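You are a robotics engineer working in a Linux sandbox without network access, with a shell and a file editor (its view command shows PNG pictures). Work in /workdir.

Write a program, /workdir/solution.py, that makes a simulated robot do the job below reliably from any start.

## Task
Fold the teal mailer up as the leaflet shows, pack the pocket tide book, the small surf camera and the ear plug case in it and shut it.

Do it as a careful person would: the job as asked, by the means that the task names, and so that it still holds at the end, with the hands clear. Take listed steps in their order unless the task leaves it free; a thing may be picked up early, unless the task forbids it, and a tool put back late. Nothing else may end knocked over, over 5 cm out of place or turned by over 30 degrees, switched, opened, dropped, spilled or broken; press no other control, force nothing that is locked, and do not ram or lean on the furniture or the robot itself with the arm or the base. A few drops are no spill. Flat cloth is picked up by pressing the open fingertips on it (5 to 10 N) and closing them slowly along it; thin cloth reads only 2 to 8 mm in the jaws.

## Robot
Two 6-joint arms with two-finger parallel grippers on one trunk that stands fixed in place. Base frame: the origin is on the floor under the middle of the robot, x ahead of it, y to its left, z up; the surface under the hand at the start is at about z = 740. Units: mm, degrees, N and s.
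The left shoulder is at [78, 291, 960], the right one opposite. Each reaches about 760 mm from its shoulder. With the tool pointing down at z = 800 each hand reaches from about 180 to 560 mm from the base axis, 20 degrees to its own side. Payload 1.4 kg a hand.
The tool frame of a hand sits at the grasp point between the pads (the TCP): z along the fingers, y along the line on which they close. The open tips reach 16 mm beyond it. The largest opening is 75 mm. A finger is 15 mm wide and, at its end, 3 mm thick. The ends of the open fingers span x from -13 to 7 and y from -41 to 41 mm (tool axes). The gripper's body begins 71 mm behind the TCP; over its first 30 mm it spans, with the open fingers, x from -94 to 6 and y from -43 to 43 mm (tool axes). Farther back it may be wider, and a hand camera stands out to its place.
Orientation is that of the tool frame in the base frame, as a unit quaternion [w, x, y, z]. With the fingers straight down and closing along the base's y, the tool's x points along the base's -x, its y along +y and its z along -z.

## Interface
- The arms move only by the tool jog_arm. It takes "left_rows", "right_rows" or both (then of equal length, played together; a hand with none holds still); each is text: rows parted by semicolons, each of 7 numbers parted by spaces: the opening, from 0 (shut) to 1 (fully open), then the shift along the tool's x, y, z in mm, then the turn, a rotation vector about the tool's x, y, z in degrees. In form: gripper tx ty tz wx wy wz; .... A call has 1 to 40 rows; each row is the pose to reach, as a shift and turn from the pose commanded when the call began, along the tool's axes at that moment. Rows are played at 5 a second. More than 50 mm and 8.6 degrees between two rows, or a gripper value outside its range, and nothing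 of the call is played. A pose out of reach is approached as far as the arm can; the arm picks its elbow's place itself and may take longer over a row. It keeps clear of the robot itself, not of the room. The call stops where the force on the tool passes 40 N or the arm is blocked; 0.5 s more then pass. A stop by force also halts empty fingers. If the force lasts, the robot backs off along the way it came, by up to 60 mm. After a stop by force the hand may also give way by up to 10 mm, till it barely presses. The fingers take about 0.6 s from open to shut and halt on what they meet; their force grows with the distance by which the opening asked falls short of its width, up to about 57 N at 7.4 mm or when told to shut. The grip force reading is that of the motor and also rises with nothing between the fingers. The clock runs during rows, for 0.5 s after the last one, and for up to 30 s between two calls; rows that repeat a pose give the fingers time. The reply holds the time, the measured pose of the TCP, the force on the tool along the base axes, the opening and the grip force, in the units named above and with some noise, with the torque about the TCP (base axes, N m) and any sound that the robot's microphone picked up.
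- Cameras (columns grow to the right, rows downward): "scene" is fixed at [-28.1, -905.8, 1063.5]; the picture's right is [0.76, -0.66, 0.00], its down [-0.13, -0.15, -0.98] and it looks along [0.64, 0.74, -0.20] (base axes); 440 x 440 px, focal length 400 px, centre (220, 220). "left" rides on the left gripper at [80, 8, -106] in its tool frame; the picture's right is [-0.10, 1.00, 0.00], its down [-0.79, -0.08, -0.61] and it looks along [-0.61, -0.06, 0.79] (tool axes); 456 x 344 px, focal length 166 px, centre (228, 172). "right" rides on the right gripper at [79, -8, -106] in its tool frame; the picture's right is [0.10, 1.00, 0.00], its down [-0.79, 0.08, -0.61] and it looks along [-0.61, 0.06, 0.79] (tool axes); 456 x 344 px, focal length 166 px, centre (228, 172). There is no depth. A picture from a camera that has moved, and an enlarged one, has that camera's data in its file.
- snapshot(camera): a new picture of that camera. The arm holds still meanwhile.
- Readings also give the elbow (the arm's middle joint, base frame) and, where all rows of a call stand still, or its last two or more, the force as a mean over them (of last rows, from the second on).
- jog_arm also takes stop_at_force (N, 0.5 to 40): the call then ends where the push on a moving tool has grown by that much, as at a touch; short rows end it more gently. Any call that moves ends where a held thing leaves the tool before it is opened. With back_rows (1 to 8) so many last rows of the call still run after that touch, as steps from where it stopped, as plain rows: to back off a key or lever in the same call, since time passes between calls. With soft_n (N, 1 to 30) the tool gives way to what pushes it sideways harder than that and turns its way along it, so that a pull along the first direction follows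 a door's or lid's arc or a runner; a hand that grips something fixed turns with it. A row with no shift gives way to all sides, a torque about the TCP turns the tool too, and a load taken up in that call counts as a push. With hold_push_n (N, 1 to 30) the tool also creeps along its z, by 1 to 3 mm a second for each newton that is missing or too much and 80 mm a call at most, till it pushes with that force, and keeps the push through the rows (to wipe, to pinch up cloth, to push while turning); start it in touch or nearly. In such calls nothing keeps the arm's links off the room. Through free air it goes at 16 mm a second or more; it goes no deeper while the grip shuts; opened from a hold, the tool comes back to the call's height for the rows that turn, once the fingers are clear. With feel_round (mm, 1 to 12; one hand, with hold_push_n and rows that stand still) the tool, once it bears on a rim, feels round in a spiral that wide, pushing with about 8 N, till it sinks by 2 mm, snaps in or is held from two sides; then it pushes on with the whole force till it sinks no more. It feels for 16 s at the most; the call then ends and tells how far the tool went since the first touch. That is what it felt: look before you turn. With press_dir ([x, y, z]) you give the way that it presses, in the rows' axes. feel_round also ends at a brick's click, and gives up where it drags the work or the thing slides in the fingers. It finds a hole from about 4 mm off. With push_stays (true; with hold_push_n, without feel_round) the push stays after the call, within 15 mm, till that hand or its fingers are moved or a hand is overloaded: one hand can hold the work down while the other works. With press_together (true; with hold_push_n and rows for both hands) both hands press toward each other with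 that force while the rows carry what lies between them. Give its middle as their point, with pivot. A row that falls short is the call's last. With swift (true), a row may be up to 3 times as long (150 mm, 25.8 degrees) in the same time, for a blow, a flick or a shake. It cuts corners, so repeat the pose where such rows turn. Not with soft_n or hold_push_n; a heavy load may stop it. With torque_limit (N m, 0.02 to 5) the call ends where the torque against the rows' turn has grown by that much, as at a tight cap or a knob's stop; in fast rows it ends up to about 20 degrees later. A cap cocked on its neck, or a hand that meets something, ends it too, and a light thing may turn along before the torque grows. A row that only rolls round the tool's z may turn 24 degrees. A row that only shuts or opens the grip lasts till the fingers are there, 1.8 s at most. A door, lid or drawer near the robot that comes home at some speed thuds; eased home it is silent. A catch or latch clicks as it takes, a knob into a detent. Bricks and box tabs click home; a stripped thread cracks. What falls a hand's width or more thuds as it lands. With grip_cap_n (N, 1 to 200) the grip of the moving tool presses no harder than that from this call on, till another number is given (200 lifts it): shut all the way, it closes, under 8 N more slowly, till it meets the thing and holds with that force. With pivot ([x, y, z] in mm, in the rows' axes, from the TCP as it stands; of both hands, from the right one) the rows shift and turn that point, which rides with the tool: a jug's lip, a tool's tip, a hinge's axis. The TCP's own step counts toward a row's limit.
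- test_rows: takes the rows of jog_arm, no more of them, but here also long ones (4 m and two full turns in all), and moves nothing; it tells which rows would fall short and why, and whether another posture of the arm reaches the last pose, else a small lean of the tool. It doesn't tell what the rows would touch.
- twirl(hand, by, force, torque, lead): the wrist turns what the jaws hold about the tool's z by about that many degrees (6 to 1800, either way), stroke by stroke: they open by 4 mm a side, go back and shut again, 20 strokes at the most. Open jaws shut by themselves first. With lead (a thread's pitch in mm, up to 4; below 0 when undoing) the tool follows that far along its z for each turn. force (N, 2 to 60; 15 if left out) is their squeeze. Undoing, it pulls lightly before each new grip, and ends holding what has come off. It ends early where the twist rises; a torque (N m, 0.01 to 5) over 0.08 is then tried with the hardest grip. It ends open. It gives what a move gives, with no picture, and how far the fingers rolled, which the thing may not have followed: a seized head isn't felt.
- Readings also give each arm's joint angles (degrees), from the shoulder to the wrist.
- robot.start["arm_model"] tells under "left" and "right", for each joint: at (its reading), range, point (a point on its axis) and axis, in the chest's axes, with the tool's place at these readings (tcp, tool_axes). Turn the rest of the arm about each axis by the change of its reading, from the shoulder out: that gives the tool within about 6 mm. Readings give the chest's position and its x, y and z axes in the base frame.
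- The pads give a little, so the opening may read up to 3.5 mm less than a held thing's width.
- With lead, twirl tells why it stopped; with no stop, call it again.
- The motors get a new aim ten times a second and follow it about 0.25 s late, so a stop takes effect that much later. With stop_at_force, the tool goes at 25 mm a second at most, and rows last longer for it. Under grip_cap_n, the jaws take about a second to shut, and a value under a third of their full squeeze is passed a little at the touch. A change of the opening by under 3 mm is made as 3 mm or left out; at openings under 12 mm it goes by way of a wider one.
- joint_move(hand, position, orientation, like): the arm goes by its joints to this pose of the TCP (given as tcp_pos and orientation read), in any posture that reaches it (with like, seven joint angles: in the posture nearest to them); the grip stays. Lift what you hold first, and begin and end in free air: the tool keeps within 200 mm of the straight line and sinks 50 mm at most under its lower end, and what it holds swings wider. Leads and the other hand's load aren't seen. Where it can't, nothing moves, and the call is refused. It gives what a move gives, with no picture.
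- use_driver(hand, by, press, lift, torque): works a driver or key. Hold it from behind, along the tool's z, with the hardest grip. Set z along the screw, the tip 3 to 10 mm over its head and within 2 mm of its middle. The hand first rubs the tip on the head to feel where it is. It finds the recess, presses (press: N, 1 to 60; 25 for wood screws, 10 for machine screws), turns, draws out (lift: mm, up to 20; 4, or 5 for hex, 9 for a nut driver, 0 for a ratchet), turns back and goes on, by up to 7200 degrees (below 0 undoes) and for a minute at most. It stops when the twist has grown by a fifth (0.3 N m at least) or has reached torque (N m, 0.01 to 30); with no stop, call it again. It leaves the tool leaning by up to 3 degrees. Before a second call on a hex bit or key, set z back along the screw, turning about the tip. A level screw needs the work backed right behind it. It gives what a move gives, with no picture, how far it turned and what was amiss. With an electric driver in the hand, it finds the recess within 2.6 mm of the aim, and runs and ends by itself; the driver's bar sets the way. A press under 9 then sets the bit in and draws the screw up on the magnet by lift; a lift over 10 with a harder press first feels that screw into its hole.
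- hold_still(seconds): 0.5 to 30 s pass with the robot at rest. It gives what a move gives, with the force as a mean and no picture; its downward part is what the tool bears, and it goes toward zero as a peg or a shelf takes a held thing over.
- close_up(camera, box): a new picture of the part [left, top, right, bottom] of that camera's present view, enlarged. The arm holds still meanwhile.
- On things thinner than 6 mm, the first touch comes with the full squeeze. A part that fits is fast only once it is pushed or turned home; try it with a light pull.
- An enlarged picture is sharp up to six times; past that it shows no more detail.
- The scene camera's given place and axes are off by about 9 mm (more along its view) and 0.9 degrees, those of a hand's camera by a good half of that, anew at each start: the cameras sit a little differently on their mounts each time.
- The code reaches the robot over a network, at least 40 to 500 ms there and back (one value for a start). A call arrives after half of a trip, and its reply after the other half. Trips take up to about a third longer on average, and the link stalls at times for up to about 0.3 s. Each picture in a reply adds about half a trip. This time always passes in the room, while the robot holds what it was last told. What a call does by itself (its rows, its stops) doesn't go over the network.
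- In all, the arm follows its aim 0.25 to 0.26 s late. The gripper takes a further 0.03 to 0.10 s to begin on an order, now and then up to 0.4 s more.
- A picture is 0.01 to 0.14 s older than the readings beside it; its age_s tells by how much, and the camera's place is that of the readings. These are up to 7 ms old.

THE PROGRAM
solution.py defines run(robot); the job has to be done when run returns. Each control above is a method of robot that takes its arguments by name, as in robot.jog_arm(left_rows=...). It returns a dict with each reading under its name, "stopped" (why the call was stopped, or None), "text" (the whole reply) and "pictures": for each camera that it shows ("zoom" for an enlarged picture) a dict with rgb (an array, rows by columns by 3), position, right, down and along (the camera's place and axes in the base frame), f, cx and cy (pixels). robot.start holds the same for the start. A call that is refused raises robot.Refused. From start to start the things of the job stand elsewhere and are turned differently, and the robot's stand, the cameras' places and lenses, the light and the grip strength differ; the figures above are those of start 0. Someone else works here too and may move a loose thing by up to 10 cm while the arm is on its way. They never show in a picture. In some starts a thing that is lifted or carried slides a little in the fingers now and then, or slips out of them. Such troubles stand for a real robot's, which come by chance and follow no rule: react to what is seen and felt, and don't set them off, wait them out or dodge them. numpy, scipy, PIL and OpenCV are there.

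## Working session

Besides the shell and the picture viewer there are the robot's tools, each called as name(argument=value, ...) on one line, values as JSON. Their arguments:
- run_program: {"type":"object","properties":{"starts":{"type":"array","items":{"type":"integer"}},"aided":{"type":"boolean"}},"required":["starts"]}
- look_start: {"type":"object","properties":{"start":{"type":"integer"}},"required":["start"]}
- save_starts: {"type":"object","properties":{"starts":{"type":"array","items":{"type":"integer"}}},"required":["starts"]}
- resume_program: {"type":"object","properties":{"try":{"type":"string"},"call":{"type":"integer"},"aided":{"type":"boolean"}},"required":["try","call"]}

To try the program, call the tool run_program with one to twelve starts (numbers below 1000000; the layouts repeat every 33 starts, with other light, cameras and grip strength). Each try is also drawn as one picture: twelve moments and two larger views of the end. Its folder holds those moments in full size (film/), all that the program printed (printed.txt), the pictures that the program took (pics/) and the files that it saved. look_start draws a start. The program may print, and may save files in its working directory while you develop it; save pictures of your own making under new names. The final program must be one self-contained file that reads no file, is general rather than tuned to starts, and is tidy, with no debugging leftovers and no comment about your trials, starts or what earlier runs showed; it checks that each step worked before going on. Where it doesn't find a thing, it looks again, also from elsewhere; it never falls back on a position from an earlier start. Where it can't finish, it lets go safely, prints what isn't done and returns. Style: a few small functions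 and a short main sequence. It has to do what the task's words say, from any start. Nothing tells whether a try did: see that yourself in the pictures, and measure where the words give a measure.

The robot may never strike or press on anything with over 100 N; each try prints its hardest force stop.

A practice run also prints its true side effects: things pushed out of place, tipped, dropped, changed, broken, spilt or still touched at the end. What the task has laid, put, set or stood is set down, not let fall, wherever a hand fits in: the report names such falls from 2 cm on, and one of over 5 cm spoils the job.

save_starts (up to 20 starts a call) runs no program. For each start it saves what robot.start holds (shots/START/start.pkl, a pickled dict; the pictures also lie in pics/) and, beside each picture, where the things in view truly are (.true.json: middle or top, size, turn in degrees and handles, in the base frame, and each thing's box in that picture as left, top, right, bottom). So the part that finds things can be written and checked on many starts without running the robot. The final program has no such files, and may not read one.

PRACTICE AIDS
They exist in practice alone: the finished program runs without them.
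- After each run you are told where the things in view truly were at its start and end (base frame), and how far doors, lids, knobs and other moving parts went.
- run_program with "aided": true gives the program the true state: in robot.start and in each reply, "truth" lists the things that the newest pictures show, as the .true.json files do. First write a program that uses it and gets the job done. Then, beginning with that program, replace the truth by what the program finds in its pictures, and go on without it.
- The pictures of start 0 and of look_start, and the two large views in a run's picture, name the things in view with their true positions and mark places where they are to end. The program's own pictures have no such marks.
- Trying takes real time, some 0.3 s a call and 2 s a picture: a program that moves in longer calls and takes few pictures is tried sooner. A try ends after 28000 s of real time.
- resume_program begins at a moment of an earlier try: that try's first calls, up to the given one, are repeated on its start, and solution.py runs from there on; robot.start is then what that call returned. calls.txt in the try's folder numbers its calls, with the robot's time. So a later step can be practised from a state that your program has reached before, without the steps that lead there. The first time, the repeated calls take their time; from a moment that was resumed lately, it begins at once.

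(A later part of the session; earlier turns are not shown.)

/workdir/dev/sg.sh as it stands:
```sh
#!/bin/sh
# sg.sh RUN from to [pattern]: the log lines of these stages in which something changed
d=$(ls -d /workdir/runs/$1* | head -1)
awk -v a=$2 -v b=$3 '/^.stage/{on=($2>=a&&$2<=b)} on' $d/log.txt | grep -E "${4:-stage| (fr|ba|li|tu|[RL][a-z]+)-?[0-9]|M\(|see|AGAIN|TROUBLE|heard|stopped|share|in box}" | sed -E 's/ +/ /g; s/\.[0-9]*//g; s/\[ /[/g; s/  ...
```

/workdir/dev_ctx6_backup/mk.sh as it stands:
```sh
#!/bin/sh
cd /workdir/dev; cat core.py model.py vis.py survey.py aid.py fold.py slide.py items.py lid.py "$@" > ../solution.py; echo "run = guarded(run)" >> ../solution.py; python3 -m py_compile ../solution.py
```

```bash
cd /workdir/dev; ./sg.sh 102 13 14 'w(8|9|10)\(|w18|see|AGAIN|TROU|heard'
```

```text
t1096 l[467 174 763] e[-0 -5 0] F[-1 -1 4] w8(8 g41) M(442 84 -94 t1) Lt68 Li112
t1099 l[468 176 760] e[0 0 -1] F[1 -1 4] w8(8 g57) M(445 86 -93 t0) Lt70 Li110
t1100 l[468 176 760] e[0 0 -1] F[1 0 2] w9(9 g10)
t1104 l[464 177 748] e[-3 0 -5] F[-3 -0 22] w10(9 g5) ba88 Lt91 Li90 |heard: click, click
t1106 l[469 176 754] e[1 0 -1] F[0 -0 0] w10(9 g4)
 see (441 90 -94) err(-1 -3 0) Lo90/88 Lt90/13 Li90/93 ba88/88
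t1164 r[468 7 769] e[4 8 6] F[1 1 0] w8(8 g57) M(451 94 -94 t1) Rt73 Ri108
t1166 r[461 5 758] e[-2 -2 -5] F[-2 -4 1] w18 M(451 92 -94 t0) fr89 Rt81 Ri99 |heard: click, click
t1168 r[463 4 758] e[-0 0 -3] F[2 2 1] w8(8 g58) M(452 90 -94 t0)
t1169 r[463 5 758] e[-0 0 -3] F[1 3 1] w9(9 g10)
t1173 r[458 1 748] e[-5 -2 -5] F[-2 -1 26] w9(9 g10) Rt91 Ri90
t1175 r[464 4 757] e[0 0 1] F[1 2 4] w9(9 g10)
 see (444 87 -92) err(-2 -2 0) Ro90/90 Rt90/35 Ri89/79 ba88/89
```

```bash
cd /workdir; wc -l dev/*.py; cat dev/mk.sh
```

```text
   149 dev/aid.py
    13 dev/aid0.py
    24 dev/an1.py
    18 dev/an2.py
    29 dev/an3.py
   281 dev/core.py
    29 dev/e1.py
    13 dev/e10.py
    36 dev/e11.py
    23 dev/e12.py
    20 dev/e13.py
    27 dev/e14.py
    29 dev/e15.py
    37 dev/e16.py
    13 dev/e17.py
    17 dev/e18.py
    35 dev/e19.py
    18 dev/e2.py
    13 dev/e20.py
    24 dev/e21.py
    18 dev/e22.py
    19 dev/e23.py
    21 dev/e24.py
    11 dev/e25.py
    20 dev/e26.py
    10 dev/e27.py
     4 dev/e28.py
    16 dev/e3.py
    18 dev/e30.py
    22 dev/e31.py
     5 dev/e32.py
     4 dev/e33.py
     5 dev/e34.py
    36 dev/e4.py
    23 dev/e5.py
    29 dev/e6.py
    20 dev/e7.py
    24 dev/e8.py
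    32 dev/e9.py
     8 dev/ed.py
    71 dev/fit0.py
   231 dev/fold.py
   137 dev/items.py
    74 dev/lib0.py
    91 dev/lid.py
   302 dev/main.py
    89 dev/model.py
    76 dev/off.py
    29 dev/ov.py
    71 dev/p1.py
    39 dev/p2.py
    75 dev/p3.py
   136 dev/p4.py
    13 dev/sheet.py
     9 dev/side.py
    70 dev/slide.py
    29 dev/sm.py
    39 dev/smoke.py
    86 dev/survey.py
    12 dev/t1.py
    18 dev/t10.py
    25 dev/t11.py
    16 dev/t12.py
    18 dev/t12b.py
    12 dev/t12c.py
    27 dev/t13.py
    17 dev/t14.py
    23 dev/t14b.py
    10 dev/t14c.py
     8 dev/t15.py
     6 dev/t16.py
    16 dev/t17.py
    13 dev/t18.py
    19 dev/t19.py
    16 dev/t2.py
     6 dev/t20.py
    19 dev/t21.py
    11 dev/t22.py
    10 dev/t23.py
    25 dev/t24.py
    18 dev/t3.py
    10 dev/t4.py
    11 dev/t5.py
    25 dev/t6.py
     8 dev/t7.py
    15 dev/t8.py
    15 dev/t9.py
    14 dev/u.py
   247 dev/vis.py
     8 dev/x1.py
    11 dev/x2.py
  3569 total
#!/bin/sh
# mk.sh "python statements that set CONFIG" [extra file]
cd /workdir/dev; cat core.py model.py vis.py survey.py aid.py fold.py slide.py items.py lid.py main.py $2 > ../solution.py; printf '%s\nrun = guarded(run)\n' "CONFIG.update($1)" >> ../solution.py; python3 -m py_compile ../solution.py
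```

```bash
cd /workdir/dev; cat main.py
```

```text
# ---------------------------------------------------------------- the job

class Job:
    """The arms and what is known of the things on the table."""

    def __init__(self, robot):
        self.robot, self.arms = robot, both_arms(robot)
        self.mailer, self.edge, self.wood, self.places = None, None, None, {}
        self.coming, self.height, self.from_side, self.tries = {}, 0, False, 0

    def expect(self, angles, height=0, from_side=False):
        """Note which creases the step at hand changes, to what, and how to look at them; give the frame to work in."""
        self.coming, self.height, self.from_side = angles, height, from_side
        return Station(self.mailer)

    def enough(self, angle):
        """The angle that a fold must have; a little less will do after two tries."""
        return angle - 5 * (self.tries > 1)

    def see(self):
        """Look at the mailer with both hands' cameras, and measure its place and the creases at hand."""
        views = []
        for arm in self.arms:
            park(arm.other)
            arm.jump(viewpoint(arm, self.mailer, self.height))
            views.append(look(arm, UPPER if self.coming or self.mailer["back"] > 45 else WHOLE))
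            if self.from_side:
                arm.jump(raised(side_point(arm, self.mailer), 80), 0.5)
                arm.move(side_point(arm, self.mailer), rest=5)
                views.append(look(arm, UPPER))
                arm.move(raised(arm.aim, 80), rest=0)
        park(self.arms[1])
        self.mailer = compare(self, views, fit_mailer(views, self.mailer, self.coming))
        return self.mailer

    def withdraw(self):
        """Set down what is carried, let go and bring both hands clear, whatever stops a single move."""
        for arm in 2 * sorted(self.arms, key=lambda arm: -arm.at[2, 2]):
            self.attempt(arm.relax)
            if arm.taken_at is not None and arm.width > 30:
                self.attempt(put_back, arm)
            arm.taken_at = None
            if arm.at[2, 3] < TABLE + 225:
                opening = min(arm.width + 14, 75) if arm.width > 1.5 else 0
                self.attempt(arm.move, (arm.at, opening), rest=3, grip_cap_n=200)
                for back, up in ((12, 0), (28, 40), (20, 60)):
                    self.attempt(arm.move, (raised(backed(arm.at, back), up), opening), speed=60, rest=0)
            self.attempt(park, arm)

    def attempt(self, action, *details, **options):
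        """What an action gives, or None where it ran into trouble."""
        try:
            return action(*details, **options)
        except Exception as trouble:
            note("TROUBLE", getattr(action, "__name__", ""), trouble if isinstance(trouble, (Trouble, self.robot.Refused)) else __import__("traceback").format_exc()[-600:])

    def achieve(self, what, step, *details):
        """Repeat a step, from a safe state, till it tells that it worked."""
        self.coming, self.height, self.from_side = {}, 0, False
        for self.tries in range(5):
            worked = self.attempt(step, self, *details)
            if worked:
                return note("OK", what, "t%.0f" % _LAST["t"])
            note("AGAIN", what)
            if worked is None:
                self.withdraw()
                if self.mailer:
                    self.attempt(self.see)
        raise Trouble(what)


def look_round(job):
    job.mailer, views = survey(job.arms)
    job.wood = wood_colour(views)
    job.edge = table_edge(views, job.wood)
    job.places = {name: spot(name, views, job.edge, job.wood) for name in SIZES}
    surveyed(job)
    return True


def find(job, name, packing=False):
    """The arm for a thing, and its grasp as seen from just above it (None where it cannot be had so)."""
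    place = job.places[name]
    for _ in range(6):
        if place is None:
            place = spot(name, [view for arm in job.arms for view in overview(arm)], job.edge, job.wood)
            if place is None:
                continue
        arm = job.arms[0 if place[1] > 40 else 1]
        T, width = grasp(arm, name, place, packing) if len(place) == 3 else (None, 0)
        if arm.width < 70:
            arm.move((arm.aim, 75), rest=3)
        above = gripping(arm, vec(*place[:2], TABLE + 15), np.degrees(np.arctan2(place[1] - 300 * arm.side, place[0] - 60)), 5)
        before, place = place, locate(name, hover(arm, above if T is None else T), place, job.wood)
        job.places[name] = place
        if place is not None and len(before) == 3 and np.linalg.norm(place[:2] - before[:2]) < 15:
            item_truth(job, name, place)
            return arm, *grasp(arm, name, place, packing)
    raise Trouble(f"the {name} was not found")


def waiting_place(job, arm, name):
    """A free place at the side, from which the thing can be packed later."""
    others = [place[:2] for other, place in job.places.items() if other != name and place is not None]
    x = max(job.edge + 90, 345)
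    for place in [(x + ahead, aside) for aside in ((560, 650) if arm.side > 0 else (-340, -420)) for ahead in (0, 100)]:
        if all(np.linalg.norm(vec(*place) - other) > 92 for other in others):
            return vec(*place, 90 if name == "camera" else 0)
    raise Trouble(f"there is no room for the {name}")


def set_aside(job, name, anyway=False):
    """Take a thing out of the space that folding needs."""
    if not anyway and job.places[name] is not None and not -315 < job.places[name][1] < 535:
        return True
    arm, T, width = find(job, name)
    if T is None:
        raise Trouble(f"the {name} is out of reach")
    goal, place = waiting_place(job, arm, name), job.places[name]
    hand = np.degrees(np.arctan2(T[1, 1], T[0, 1])) - 90
    job.places[name] = None
    take(arm, name, T, width)
    down = on_table(*goal[:2], (90 if width == 40 else 0) - hand) @ inv(on_table(*place[:2], 0)) @ T
    arm.move(raised(T, 30), raised(down, 30), speed=150)
    set_down(arm, down)
    job.places[name] = goal
    park(arm)
    return True


def bring_blank(job):
    """Slide the flat blank, stroke by stroke, to where it is folded, lid to the left."""
    ahead = max(job.edge - 248, 0)
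    goal, turning = vec(400 + ahead, 80 - 0.6 * ahead, 0), vec(405 + ahead, 135 - ahead, 0)
    for _ in range(6):
        mailer = job.see()
        place = vec(mailer["x"], mailer["y"], wrap(mailer["yaw"]))
        if np.all(np.abs(place - goal) < (18, 25, 8)):
            return True
        corners, places = stroke(job.arms, place, goal if abs(place[2]) < 30 else turning, job.edge)
        if corners is None:
            return np.all(np.abs(place - goal) < (40, 70, 20))
        note("stroke", place, places[-1])
        slide(job.arms, corners, places, job.edge)
        job.mailer = Mailer(*places[-1])
    return False


def loosen_front(job):
    if job.mailer["front"] < 11:
        break_front(*job.arms, job.expect({"front": 18}))
    return job.see()["front"] >= 11


def raise_back(job):
    if job.mailer["back"] < 78:
        fold_back(*job.arms, job.expect({"back": 86}), job.mailer["back"])
        job.mailer = job.mailer.but({("back ear", 1): -15, ("back ear", -1): -15})
    return job.see()["back"] >= 78


def raise_front(job):
    if job.mailer["front"] < job.enough(80):
        fold_front(*job.arms[::-1], job.expect({"front": 86, "back": 84}), 13 + 3 * job.tries)
    return job.see()["front"] >= job.enough(80)


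def face_front(job):
    """See to it that the mailer stands in its working place, with its front wall toward the robot."""
    goal = Mailer(max(job.edge + 112, 432), 95, -90)

    def in_place():
        ahead, aside = (job.mailer.frame - goal.frame)[:2, 3]
        return -20 < ahead < 45 and abs(aside) < 30 and abs(wrap(job.mailer["yaw"] + 90)) < 7

    if not in_place():
        job.expect({})
        set_mailer(job.arms[0], job.mailer, goal.frame)
        job.mailer = job.mailer.but({name: goal[name] for name in ("x", "y", "yaw")})
        job.see()
    return in_place()


def facing(job, step, *details):
    return face_front(job) and step(job, *details)


def fold_ears(job, arm):
    """Fold the two ears on the arm's side in, and set the walls upright again."""
    ears = [("front ear", -arm.side), ("back ear", -arm.side)]
    station = job.expect({**dict.fromkeys(ears, 90), "front": 84, "back": 88}, from_side=True)
    hold_floor(arm.other, station)
    for end, ear in zip((-1, 1), ears):
        if job.mailer[ear] < job.enough(87):
            fold_ear(arm, station, end, 155 + 4 * end + 3 * job.tries)
    erect(arm, station, 1)
    erect(arm, station, -1)
    park(arm)
    release_floor(arm.other, station)
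    mailer = job.see()
    return min(mailer[ear] for ear in ears) >= job.enough(87) and min(mailer["front"], mailer["back"]) >= job.enough(80)


def raise_outer(job, arm):
    outer = ("outer", -arm.side)
    station = job.expect({outer: 33, "back": job.mailer["back"]})
    if job.mailer[outer] < 20:
        hold_floor(arm.other, station)
        raise_side(arm, station)
        park(arm)
        release_floor(arm.other, station)
    return job.see()[outer] >= 20


def roll_inner(job, arm):
    """Fold a side wall's inner half down over the ears, till its tabs hold it."""
    wall = [(part, -arm.side) for part in ("outer", "top", "inner")]
    station = job.expect({**dict.fromkeys(wall, 90), "back": 89})
    if job.mailer[wall[0]] < 84:
        hold_floor(arm.other, station)
        roll_wall(arm, station)
        release_floor(arm.other, station)
        if not job.attempt(lock_wall, arm, station):
            hold_floor(arm.other, station)      # a loose wall clings to the jaws
            arm.move((arm.at, 75), rest=3, grip_cap_n=200)
            raise Trouble("the tabs did not click")
        job.mailer = job.mailer.but({"front": 89})
        if job.see()[wall[0]] < 84:
            return False
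    job.mailer = job.mailer.but(dict.fromkeys(wall + [(ear, -arm.side) for ear in ("front ear", "back ear")], 90))
    return True


def pack(job, name):
    if not (job.tries and lies_in(name, job.arms[0], Station(job.mailer), job.wood)):
        arm, T, width = find(job, name, packing=True)
        if T is None:
            set_aside(job, name, anyway=True)
            return False
        job.places[name] = None
        take(arm, name, T, width)
        stow(arm, Station(job.mailer), name)
    found = lies_in(name, job.arms[0], Station(job.see()), job.wood)
    for each in SIZES if name == "camera" else (): item_truth(job, each, None)
    return found


def bend_tuck(job):
    station = job.expect({"lid": 0, "tuck": 78}, 130)
    if job.mailer["tuck"] < job.enough(68):
        hold_wall(job.arms[0], station)
        fold_tuck(job.arms[1], station, 138 + 4 * job.tries)
        park(job.arms[1])
        release_wall(job.arms[0])
    return job.see()["tuck"] >= job.enough(68)


def bend_wing(job, arm):
    wing = ("wing", -arm.side)
    station = job.expect({"lid": 0, "tuck": job.mailer["tuck"], wing: 95}, 130)
    if job.mailer[wing] < job.enough(86):
        hold_wall(arm.other, station)
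        fold_wing(arm, station, 156 + 5 * job.tries)
        park(arm)
        release_wall(arm.other)
    return job.see()[wing] >= job.enough(86)


def shut(job):
    shut_lid(job.arms[0], job.expect({"lid": 90, "tuck": 90}, from_side=True), job.mailer["lid"], job.mailer["tuck"])
    return job.see()["lid"] > 86


def steps(job):
    left, right = job.arms
    yield "finding the mailer", look_round
    for name in sorted(SIZES, key=lambda name: 0 if job.places[name] is None else -abs(job.places[name][1])):
        yield f"setting the {name} aside", set_aside, name
    yield "placing the blank", bring_blank
    yield "loosening the front wall", loosen_front
    yield "raising the back wall", raise_back
    yield "raising the front wall", raise_front
    yield "turning the mailer", face_front
    for what, step, arms in (("ears", fold_ears, (left, right)), ("outer wall", raise_outer, (right, left)), ("inner wall", roll_inner, (left, right))):
        for arm in arms:
            yield f"folding the {arm.name} {what}", facing, step, arm
    for name in SIZES:
        yield f"packing the {name}", facing, pack, name
    yield "folding the tuck flap", facing, bend_tuck
    for arm in (right, left):
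        yield f"folding the lid's {arm.name} wing", facing, bend_wing, arm
    yield "shutting the lid", shut


def run(robot):
    job = Job(robot)
    try:
        for step in staged(job, steps(job)):
            job.achieve(*step)
    except Trouble as trouble:
        job.withdraw()
        print(f"Not done: {trouble}, and the steps after it.")
```

```bash
cd /workdir/dev; cat items.py
```

```text
# ---------------------------------------------------------------- the things to pack

SIZES = {"book": (80, 52, 16), "case": (46, 46, 18), "camera": (58, 40, 24)}
# width in the jaws, the hand's pitch and lean, and where it goes down in the mailer and is slid to
PACKING = {"book": (52, 32, 10, (2, -34), (5, -40)),
           "case": (46, 42, 0, (18, 30), (30, 30)),
           "camera": (58, 19, -5, (-22, 28), (-18, 28))}


def has_colour(name, rgb, wood):
    """Which pixels have a thing's colour, judged beside that of the table."""
    red, green, blue = np.moveaxis(np.nan_to_num(rgb / wood, nan=1), -1, 0)
    if name == "book":
        return (green < 0.62 * red) & (red > 0.25)
    if name == "case":
        return (blue < 0.55 * green) & (green > 0.7 * red) & (red > 0.3)
    return (red < 0.33) & (green < 0.42) & (green < 2 * red + 0.06)


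def spot(name, views, edge, wood):
    """Roughly where a thing lies, or None."""
    step = 3
    colour = table_map(views, lambda rgb: has_colour(name, rgb, wood) * 1.0, TABLE + 12, step)
    bare = table_map(views, lambda rgb: (is_wood(rgb, wood) | (tealness(rgb) > 0.1)) * 1.0, TABLE, step)
    radius = np.hypot(*np.mgrid[-24:25, -24:25]) * step
    disc, ring = [cv2.filter2D(layer, -1, (mask / mask.sum()).astype(np.float32))
                  for layer, mask in ((colour, radius < 22), (bare, (radius > 52) & (radius < 70)))]
    x, y = np.meshgrid(100 + step * np.arange(len(disc)), step * np.arange(disc.shape[1]) - 700, indexing="ij")
    score = disc * np.clip((ring - 0.45) / 0.2, 0, 1) * (x > edge) * (y > -620) * (np.hypot(x - 60, np.abs(y) - 300) < 720)
    note('  spot', name, '%.2f' % score.max())
    return vec(x.flat[score.argmax()], y.flat[score.argmax()]) if score.max() > 0.1 else None


def locate(name, view, near, wood, floor=TABLE):
    """A thing's place (x, y, yaw) by the outline of its colour near a point, or None."""
    length, width, height = SIZES[name]
    mask = cv2.morphologyEx(has_colour(name, view.rgb, wood).astype(np.uint8), cv2.MORPH_OPEN, np.ones((2, 2)))
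    count, labels, stats, middles = cv2.connectedComponentsWithStats(cv2.morphologyEx(mask, cv2.MORPH_CLOSE, np.ones((9, 9))))
    fits = []
    for index in np.argsort(-stats[1:, 4])[:4] + 1:
        middle = view.on_plane(middles[index], floor + height)
        if np.linalg.norm(middle[:2] - near[:2]) > 130:
            continue
        around = np.radians(np.arange(0, 360, 12))
        ways = np.c_[np.cos(around), np.sin(around)]
        shape = ways * 23 if name == "case" else vec(*box(-length / 2, length / 2, -width / 2, width / 2))
        corners = [(*corner, z) for corner in shape for z in (floor - TABLE, floor - TABLE + height)]
        found = (np.argwhere(labels == index)[:, ::-1] @ ways.T).max(0) + 0.5
        scale = np.linalg.norm(view.at[:3, 3] - middle) / view.f
        for yaw in (0, 45, 90, 135):
            fit = least_squares(lambda place: ((view.pixels(apply(on_table(*place), corners)) @ ways.T).max(0) - found) * scale,
                                (*middle[:2], yaw), loss="soft_l1", max_nfev=25)
            fits.append((np.abs(fit.fun).mean(), *fit.x))
    note("  located", name, vec(*min(fits)) if fits else None)
    return vec(*min(fits)[1:]) if fits and min(fits)[0] < 4 else None


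def gripping(arm, point, yaw, pitch, lean=0):
    """The pose with the pads' middle a little above a point."""
    return pose(turn(yaw * Z) @ slanted(arm.side, lean, pitch), point + 9 * Z) @ pose(p=(1, 0, 5))


def grasp(arm, name, place, packing=False):
    """A pose from which the jaws close on a thing, and the thing's width in them; for packing, as it must be held then."""
    x, y, yaw = place
    away = np.degrees(np.arctan2(y - 300 * arm.side, x - 60))
    holds = {"book": [(yaw + by, 52) for by in (0, 180)], "case": [(away + by, 46) for by in (0, 45, -45, 90, -90)],
             "camera": [(yaw + by, 58 if by % 180 else 40) for by in ((90, 270) if packing else (0, 90, 180, 270))]}[name]
    holds.sort(key=lambda hold: abs(wrap(hold[0] - away)))
    for skew, lean in [(0, 0)] + ([] if packing else [(skew, lean) for skew in (0, 12, -12, 24, -24) for lean in (0, 8, -8)]):
        for pitch in [PACKING[name][1]] if packing else (0, 10, -10, 20, -20, 30, 38, 45):
            for yaw, width in holds:
                T = gripping(arm, vec(x, y, TABLE + abs(lean) / 3), yaw + skew, pitch, lean)
                if arm.reaches(T) and arm.reaches(raised(T, 35)):
                    return T, width
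    return None, 0


def hover(arm, T):
    """Look at a pose from a little way back along the fingers."""
    arm.jump(backed(T, 75))
    return look(arm, (114, 20, 342, 192))


def take(arm, name, T, width):
    arm.move((backed(T, 20), 75), speed=80, rest=0)
    arm.move(T, (T, 0), speed=40, rest=4)
    if abs(arm.width - width) > 7:
        raise Trouble(f"the {name} was not between the jaws")
    arm.taken_at = T
    arm.move(raised(T, 10), speed=40, rest=0)


def set_down(arm, T):
    arm.move(raised(T, 5), speed=60, rest=0)
    arm.move(T, speed=18)
    arm.taken_at = None
    arm.move((T, 75), rest=3)
    lift(arm)


def put_back(arm):
    arm.move(raised(arm.at, TABLE + 100 - arm.at[2, 3]), raised(arm.taken_at, 80), speed=80)
    set_down(arm, arm.taken_at)


def lies_in(name, arm, station, wood):
    """Look down into the mailer; tell whether a thing's colour shows there."""
    length, width, height = SIZES[name]
    arm.jump(station.hand(arm, (-60, arm.side * 20, 215), 0, 10, 60), 0.5)
    arm.move((station.hand(arm, (-10, -arm.side * 22, 150), 0, 8, 90), 0), rest=5)
    view = look(arm, UPPER)
    arm.move(station.hand(arm, (-70, arm.side * 20, 215), 0, 10, 60), rest=0)
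    park(arm)
    inside = np.stack(np.meshgrid(range(-46, 47, 2), range(-76, 77, 2), [BOARD + height]), -1)[:, :, 0]
    share = 4 * has_colour(name, view.colours(view.pixels(apply(station.frame, inside))), wood).sum() / (length * width)
    note('  share', name, *['%.2f' % (4 * has_colour(n, view.colours(view.pixels(apply(station.frame, inside))), wood).sum() / (SIZES[n][0] * SIZES[n][1])) for n in SIZES], 'v%d' % view.n)
    return share > 0.35


def stow(arm, station, name):
    """Carry the held thing into the mailer and set it down at its place."""
    width, pitch, lean, first, last = PACKING[name]

    def at(place, z):
        return station.frame @ gripping(arm, vec(*place, BOARD + z + width / 2 * np.sin(np.radians(abs(lean)))), 0, pitch, arm.side * lean)

    arm.move(raised(arm.aim, 22), speed=60, rest=0)
    arm.move(at((-40, arm.side * 190), 30), at((-30, arm.side * 170), 80), at(first, 80), speed=150)
    arm.move(at(first, 8), speed=60, rest=0)
    arm.move(at(last, 6), at(last, 0), speed=18)
    arm.taken_at = None
    arm.move((at(last, 0), width + 8), rest=3)
    arm.move(at(last, 30), speed=50, rest=0)
    arm.move(at(first, 85), at((-50, arm.side * 170), 110), speed=150, rest=0)
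```

```bash
cd /workdir/dev; cat core.py
```

```text
import copy
import re

import numpy as np
import cv2
from scipy.optimize import least_squares
from scipy.spatial.transform import Rotation

TABLE = 740.0
X, Y, Z = np.eye(3)
FLIP = np.diag([-1.0, 1.0, -1.0])
TIP = np.array([2.0, 0.0, 16.0])                      # middle of the fingers' ends, tool frame
LOW = np.array([-148, -88, 2, -88, 2, -118.0])
HIGH = np.array([173, 118, 175, 88, 178, 118.0])
STIFFNESS = np.array([80, 80, 80, 10, 10, 10.0])      # N m / rad
FRICTION = np.array([0.27, 0.95, 0.55, 0.45, 0.6, 0.45])  # degrees by which a moving joint trails
HULL = np.array([(0, 0, 0)] + [(x, y, z) for x in (-96, 4) for y in (-43, 43) for z in (-87, -180)]
                + [(100, y, z) for y in (-25, 25) for z in (-105, -150)])  # corners of the hand and its camera


class Trouble(Exception):
    """A step did not work."""


# ---------------------------------------------------------------- geometry

def vec(*values):
    return np.array(values, float)


def unit(v):
    return v / np.linalg.norm(v)


def turn(rotvec):
    """Rotation matrix of a rotation vector in degrees."""
    return cv2.Rodrigues(np.radians(np.asarray(rotvec, float)))[0]


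def turn_of(R):
    return np.degrees(Rotation.from_matrix(R).as_rotvec())


def pose(R=np.eye(3), p=(0, 0, 0)):
    T = np.eye(4)
    T[:3, :3], T[:3, 3] = R, p
    return T


def small(x):
    """Pose of a shift and a rotation vector."""
    return pose(turn(x[3:6]), x[:3])


def inv(T):
    return pose(T[:3, :3].T, -T[:3, :3].T @ T[:3, 3])


def apply(T, points):
    return np.asarray(points, float) @ T[:3, :3].T + T[:3, 3]


def yaw_of(T):
    return np.degrees(np.arctan2(T[1, 0], T[0, 0]))


def wrap(degrees):
    return (degrees + 180) % 360 - 180


def on_table(x, y, yaw):
    return pose(turn(yaw * Z), (x, y, TABLE))


def forward(side, q):
    """Pose of the fingers' ends, and the joints' points and axes."""
    R, p = np.eye(3), vec(60, 300 * side, 960)
    points, axes = [], []
    for axis, angle, link in zip((-side * Z, Y, Y, Y, side * X, side * Z), q - vec(0, 0, 90, 90, 90, 0),
                                 ((20, 0, 0), (0, 0, 264), (245, 0, 60), (0, 0, -74), (0, 0, 0), (-44, 0, -166.3))):
        points.append(p)
        axes.append(R @ axis)
        R = R @ turn(axis * angle)
        p = p + R @ link
    return pose(R @ FLIP, p + R @ FLIP @ TIP), np.array(points), np.array(axes)


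def inverse(side, T):
    """Joint angles for a pose of the fingers' ends; NaN where it is too far."""
    w = apply(T, -TIP - (44, 0, 166.3)) - (60, 300 * side, 960)
    swing = np.arctan2(w[1], w[0])
    pitch, tilt, roll = Rotation.from_matrix(turn(-np.degrees(swing) * Z) @ T[:3, :3] @ FLIP).as_euler("YXZ")
    r, z = np.hypot(w[0], w[1]) - 20 + 74 * np.sin(pitch), w[2] + 74 * np.cos(pitch)
    span, upper, fore = np.hypot(r, z), 264, np.hypot(245, 60)
    if not 100 < span < upper + fore:
        return np.full(6, np.nan)
    shoulder = np.arctan2(r, z) - np.arccos((upper ** 2 + span ** 2 - fore ** 2) / (2 * upper * span))
    elbow = np.pi - np.arccos((upper ** 2 + fore ** 2 - span ** 2) / (2 * upper * fore)) + np.arctan2(60, 245)
    return np.degrees([-side * swing, shoulder, elbow, pitch - shoulder - elbow + np.pi,
                       side * tilt + np.pi / 2, side * roll])


def between(A, B, share):
    R = A[:3, :3] @ turn(share * turn_of(A[:3, :3].T @ B[:3, :3]))
    return pose(R, A[:3, 3] + share * (B[:3, 3] - A[:3, 3]))


# ---------------------------------------------------------------- arms

class Arm:
    """One arm, moved in true coordinates: its calibration, friction and give are allowed for."""

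    def __init__(self, robot, name):
        self.robot, self.name, self.side = robot, name, 1 if name == "left" else -1
        self.errors = np.zeros(18)          # joint offsets, base shift and turn, camera turn, hand shift
        self.stated = self.lens = None      # the camera's pose in the frame of the fingers' ends, as told and as found
        self.clicks = 0                     # how many were heard so far
        self.read(robot.start)
        self.sent = self.sensed
        self.aim, self.opening = self.at, self.width
        self.force, self.drag = np.zeros(3), np.zeros(6)
        self.taken_at = None                # where the thing in the jaws was picked up
        self.bearing = np.zeros(3)          # where on the hand the force acts

    def read(self, reply):
        w, x, y, z = reply[self.name + "_orientation"]
        self.sensed = pose(Rotation.from_quat([x, y, z, w]).as_matrix(), reply[self.name + "_tcp_pos"]) @ pose(p=TIP)
        self.q = inverse(self.side, self.sensed)
        self.width = reply[self.name + "_grip_width"]
        self.clicks += "".join(re.findall("heard:.*", reply.get("text", ""))).count("click")

    def true_pose(self, q, errors):
        return self.mount(errors) @ forward(self.side, q + errors[:6])[0] @ pose(p=errors[15:])

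    def mount(self, errors):
        foot = pose(p=(60, 300 * self.side, 900))
        return foot @ small(errors[6:12]) @ inv(foot)

    @property
    def at(self):
        return self.true_pose(self.q, self.errors)

    def camera(self, q):
        return self.true_pose(q, self.errors) @ pose(turn(self.errors[12:15])) @ self.lens

    def joints(self, T):
        return inverse(self.side, inv(self.mount(self.errors)) @ T @ pose(p=-self.errors[15:])) - self.errors[:6]

    def reaches(self, T, elbow=32):
        q, hull = self.joints(T), apply(T, HULL)
        on_body = (hull[:, 0] < 185) & (hull[:, 2] < 860) & (np.abs(hull[:, 1]) < 470)
        return bool(np.all((q > LOW + 5) & (q < HIGH - 5)) and q[2] > elbow and not on_body.any())

    def within(self, T):
        """The pose, tilted about the fingers' ends as far as the arm needs to get there."""
        across = unit(np.cross(Z, T[:3, 3] - (60, 300 * self.side, 0)))
        for angle in sorted(range(-40, 41, 2), key=abs):
            for axis in (T[:3, 1], across):
                tilted = pose(turn(angle * axis) @ T[:3, :3], T[:3, 3])
                if self.reaches(tilted):
                    return tilted
        raise Trouble(f"the {self.name} hand cannot reach {T[:3, 3].round()}")

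    def command(self, T, force, before):
        """The pose to command so that the fingers' ends come to T and push with this force."""
        q = self.joints(T)
        if np.isnan(q).any():
            raise Trouble(f"the {self.name} hand cannot reach {T[:3, 3].round()}")
        self.drag = np.clip(self.drag + np.nan_to_num(q - self.joints(before)) / 0.25, -1, 1)
        tool, points, axes = forward(self.side, q)
        torque = np.cross(axes, apply(tool, self.bearing) - points) @ force / 1000
        return forward(self.side, q + np.degrees(torque / STIFFNESS) + FRICTION * self.drag)[0]

    def plan(self, way, speed):
        """Commanded poses and openings, row by row, along way points (pose, opening, force)."""
        rows = []
        for point in way:
            T, opening, force = (tuple(point) + (None, None))[:3] if isinstance(point, tuple) else (point, None, None)
            opening = self.opening if opening is None else opening
            force = np.zeros(3) if force is None else np.asarray(force, float)
            T, A, F, before = self.within(T), self.aim, self.force, self.aim
            travel = np.linalg.norm(T[:3, 3] - A[:3, 3] + (force - F) * (2, 2, 1.2))
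            twist = np.linalg.norm(turn_of(A[:3, :3].T @ T[:3, :3]))
            count = int(np.ceil(max(travel / (speed / 5), twist / (speed / 12), (twist + 1.4 * np.linalg.norm(force - F)) / 5, 1)))
            for k in range(1, count + 1):
                step = between(A, T, k / count)
                rows.append((self.command(step, F + (force - F) * k / count, before), opening))
                before = step
            self.aim, self.opening, self.force = T, opening, force
        return rows

    def text(self, rows):
        back = inv(self.sent @ pose(p=-TIP))
        steps = [(back @ T @ pose(p=-TIP), opening) for T, opening in rows]
        return "; ".join(" ".join(f"{v:.3f}" for v in (min(opening / 75, 1), *T[:3, 3], *turn_of(T[:3, :3])))
                         for T, opening in steps)

    def move(self, *way, speed=120, rest=1, **options):
        return play({self: self.plan(way, speed)}, rest, **options)

    def follow(self, *way, speed=60, limit=3):
        """Push along way points (pose, opening, force) one by one, adding the force that the hand's lag calls for."""
        extra = np.zeros(3)
        for T, opening, force in way:
            self.move((T, opening, force + extra), speed=speed)
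            _, points, axes = forward(self.side, self.q)
            levers = np.cross(axes, self.sensed[:3, 3] - points)
            extra = extra + 0.6 * np.linalg.solve(levers.T / STIFFNESS @ levers / 1000, (self.aim - self.at)[:3, 3])
            extra *= limit / max(np.linalg.norm(extra), limit)

    def jump(self, T, settle=1.2):
        """Go by the joints, through free air; this also puts the commanded pose beyond doubt."""
        self.force, self.drag = np.zeros(3), np.zeros(6)
        T = self.within(T)
        q = self.joints(T)
        sent = forward(self.side, q)[0]
        x, y, z, w = Rotation.from_matrix(sent[:3, :3]).as_quat()
        reply = self.robot.joint_move(hand=self.name, position=apply(sent, -TIP).tolist(), orientation=[w, x, y, z],
                                      like=np.insert(q, 2, 0).tolist())
        self.sent, self.aim = sent, T
        self.wait(settle)
        if reply["stopped"]:
            self.give_up_aim()
            raise Trouble(reply["stopped"])

    def wait(self, seconds):
        reply = self.robot.hold_still(seconds=seconds)
        self.read(reply)
        watch(reply, [self])

    def relax(self):
        """Stop pushing: command the pose that the hand has."""
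        self.aim, self.force, self.bearing = self.at, np.zeros(3), np.zeros(3)
        play({self: [(between(self.sent, self.sensed, k / 5), self.opening) for k in range(1, 6)]}, 0)

    def give_up_aim(self):
        """After a stop, the robot's commanded pose is the measured one."""
        self.sent, self.aim, self.force = self.sensed, self.at, np.zeros(3)


def play(plans, rest=1, may_stop=False, **options):
    """Play the planned rows of one or both arms together; a stop is trouble unless it is allowed for."""
    count = max(len(rows) for rows in plans.values()) + rest
    plans = {arm: rows + rows[-1:] * (count - len(rows)) for arm, rows in plans.items()}
    first = next(iter(plans))
    both = (first, first.other)
    for _ in range(20):
        reply = first.robot.jog_arm(**{arm.name + "_rows": arm.text(rows[:40]) for arm, rows in plans.items()}, **options)
        for arm in both:
            arm.read(reply)
        stop = reply["stopped"] or ""
        short = max(map(float, sum(re.findall(r"short by ([\d.]+) mm and ([\d.]+)", reply["text"]), ("0",))))
        if "left the tool" in stop and first.taken_at is None:      # the card sprang out of the jaws: go on from there
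            done = min(int(re.search(r"row (\d+)", stop)[1]), len(plans[first])) - 1
            left = len(plans[first]) - done
            for arm in both:
                rows = plans[arm][done:] if arm in plans else [(arm.sent, arm.opening)] * left
                arm.sent = arm.sensed
                plans[arm] = [(between(arm.sent, rows[0][0], share), rows[0][1]) for share in (0.25, 0.5, 0.75)] + rows
        elif stop or short > 5:
            for arm in both if stop else plans:
                arm.give_up_aim()
            if may_stop:
                watch(reply, list(plans))
                return reply
            raise Trouble(stop or "a hand fell short of its way") from watch(reply, list(plans))
        else:
            for arm, rows in plans.items():
                arm.sent, plans[arm] = rows[:40][-1][0], rows[40:]
        watch(reply, list(plans))
        if not plans[first]:
            return reply
    raise Trouble("a move was stopped again and again")


def both_arms(robot):
    left, right = Arm(robot, "left"), Arm(robot, "right")
    left.other, right.other = right, left
    return left, right
```

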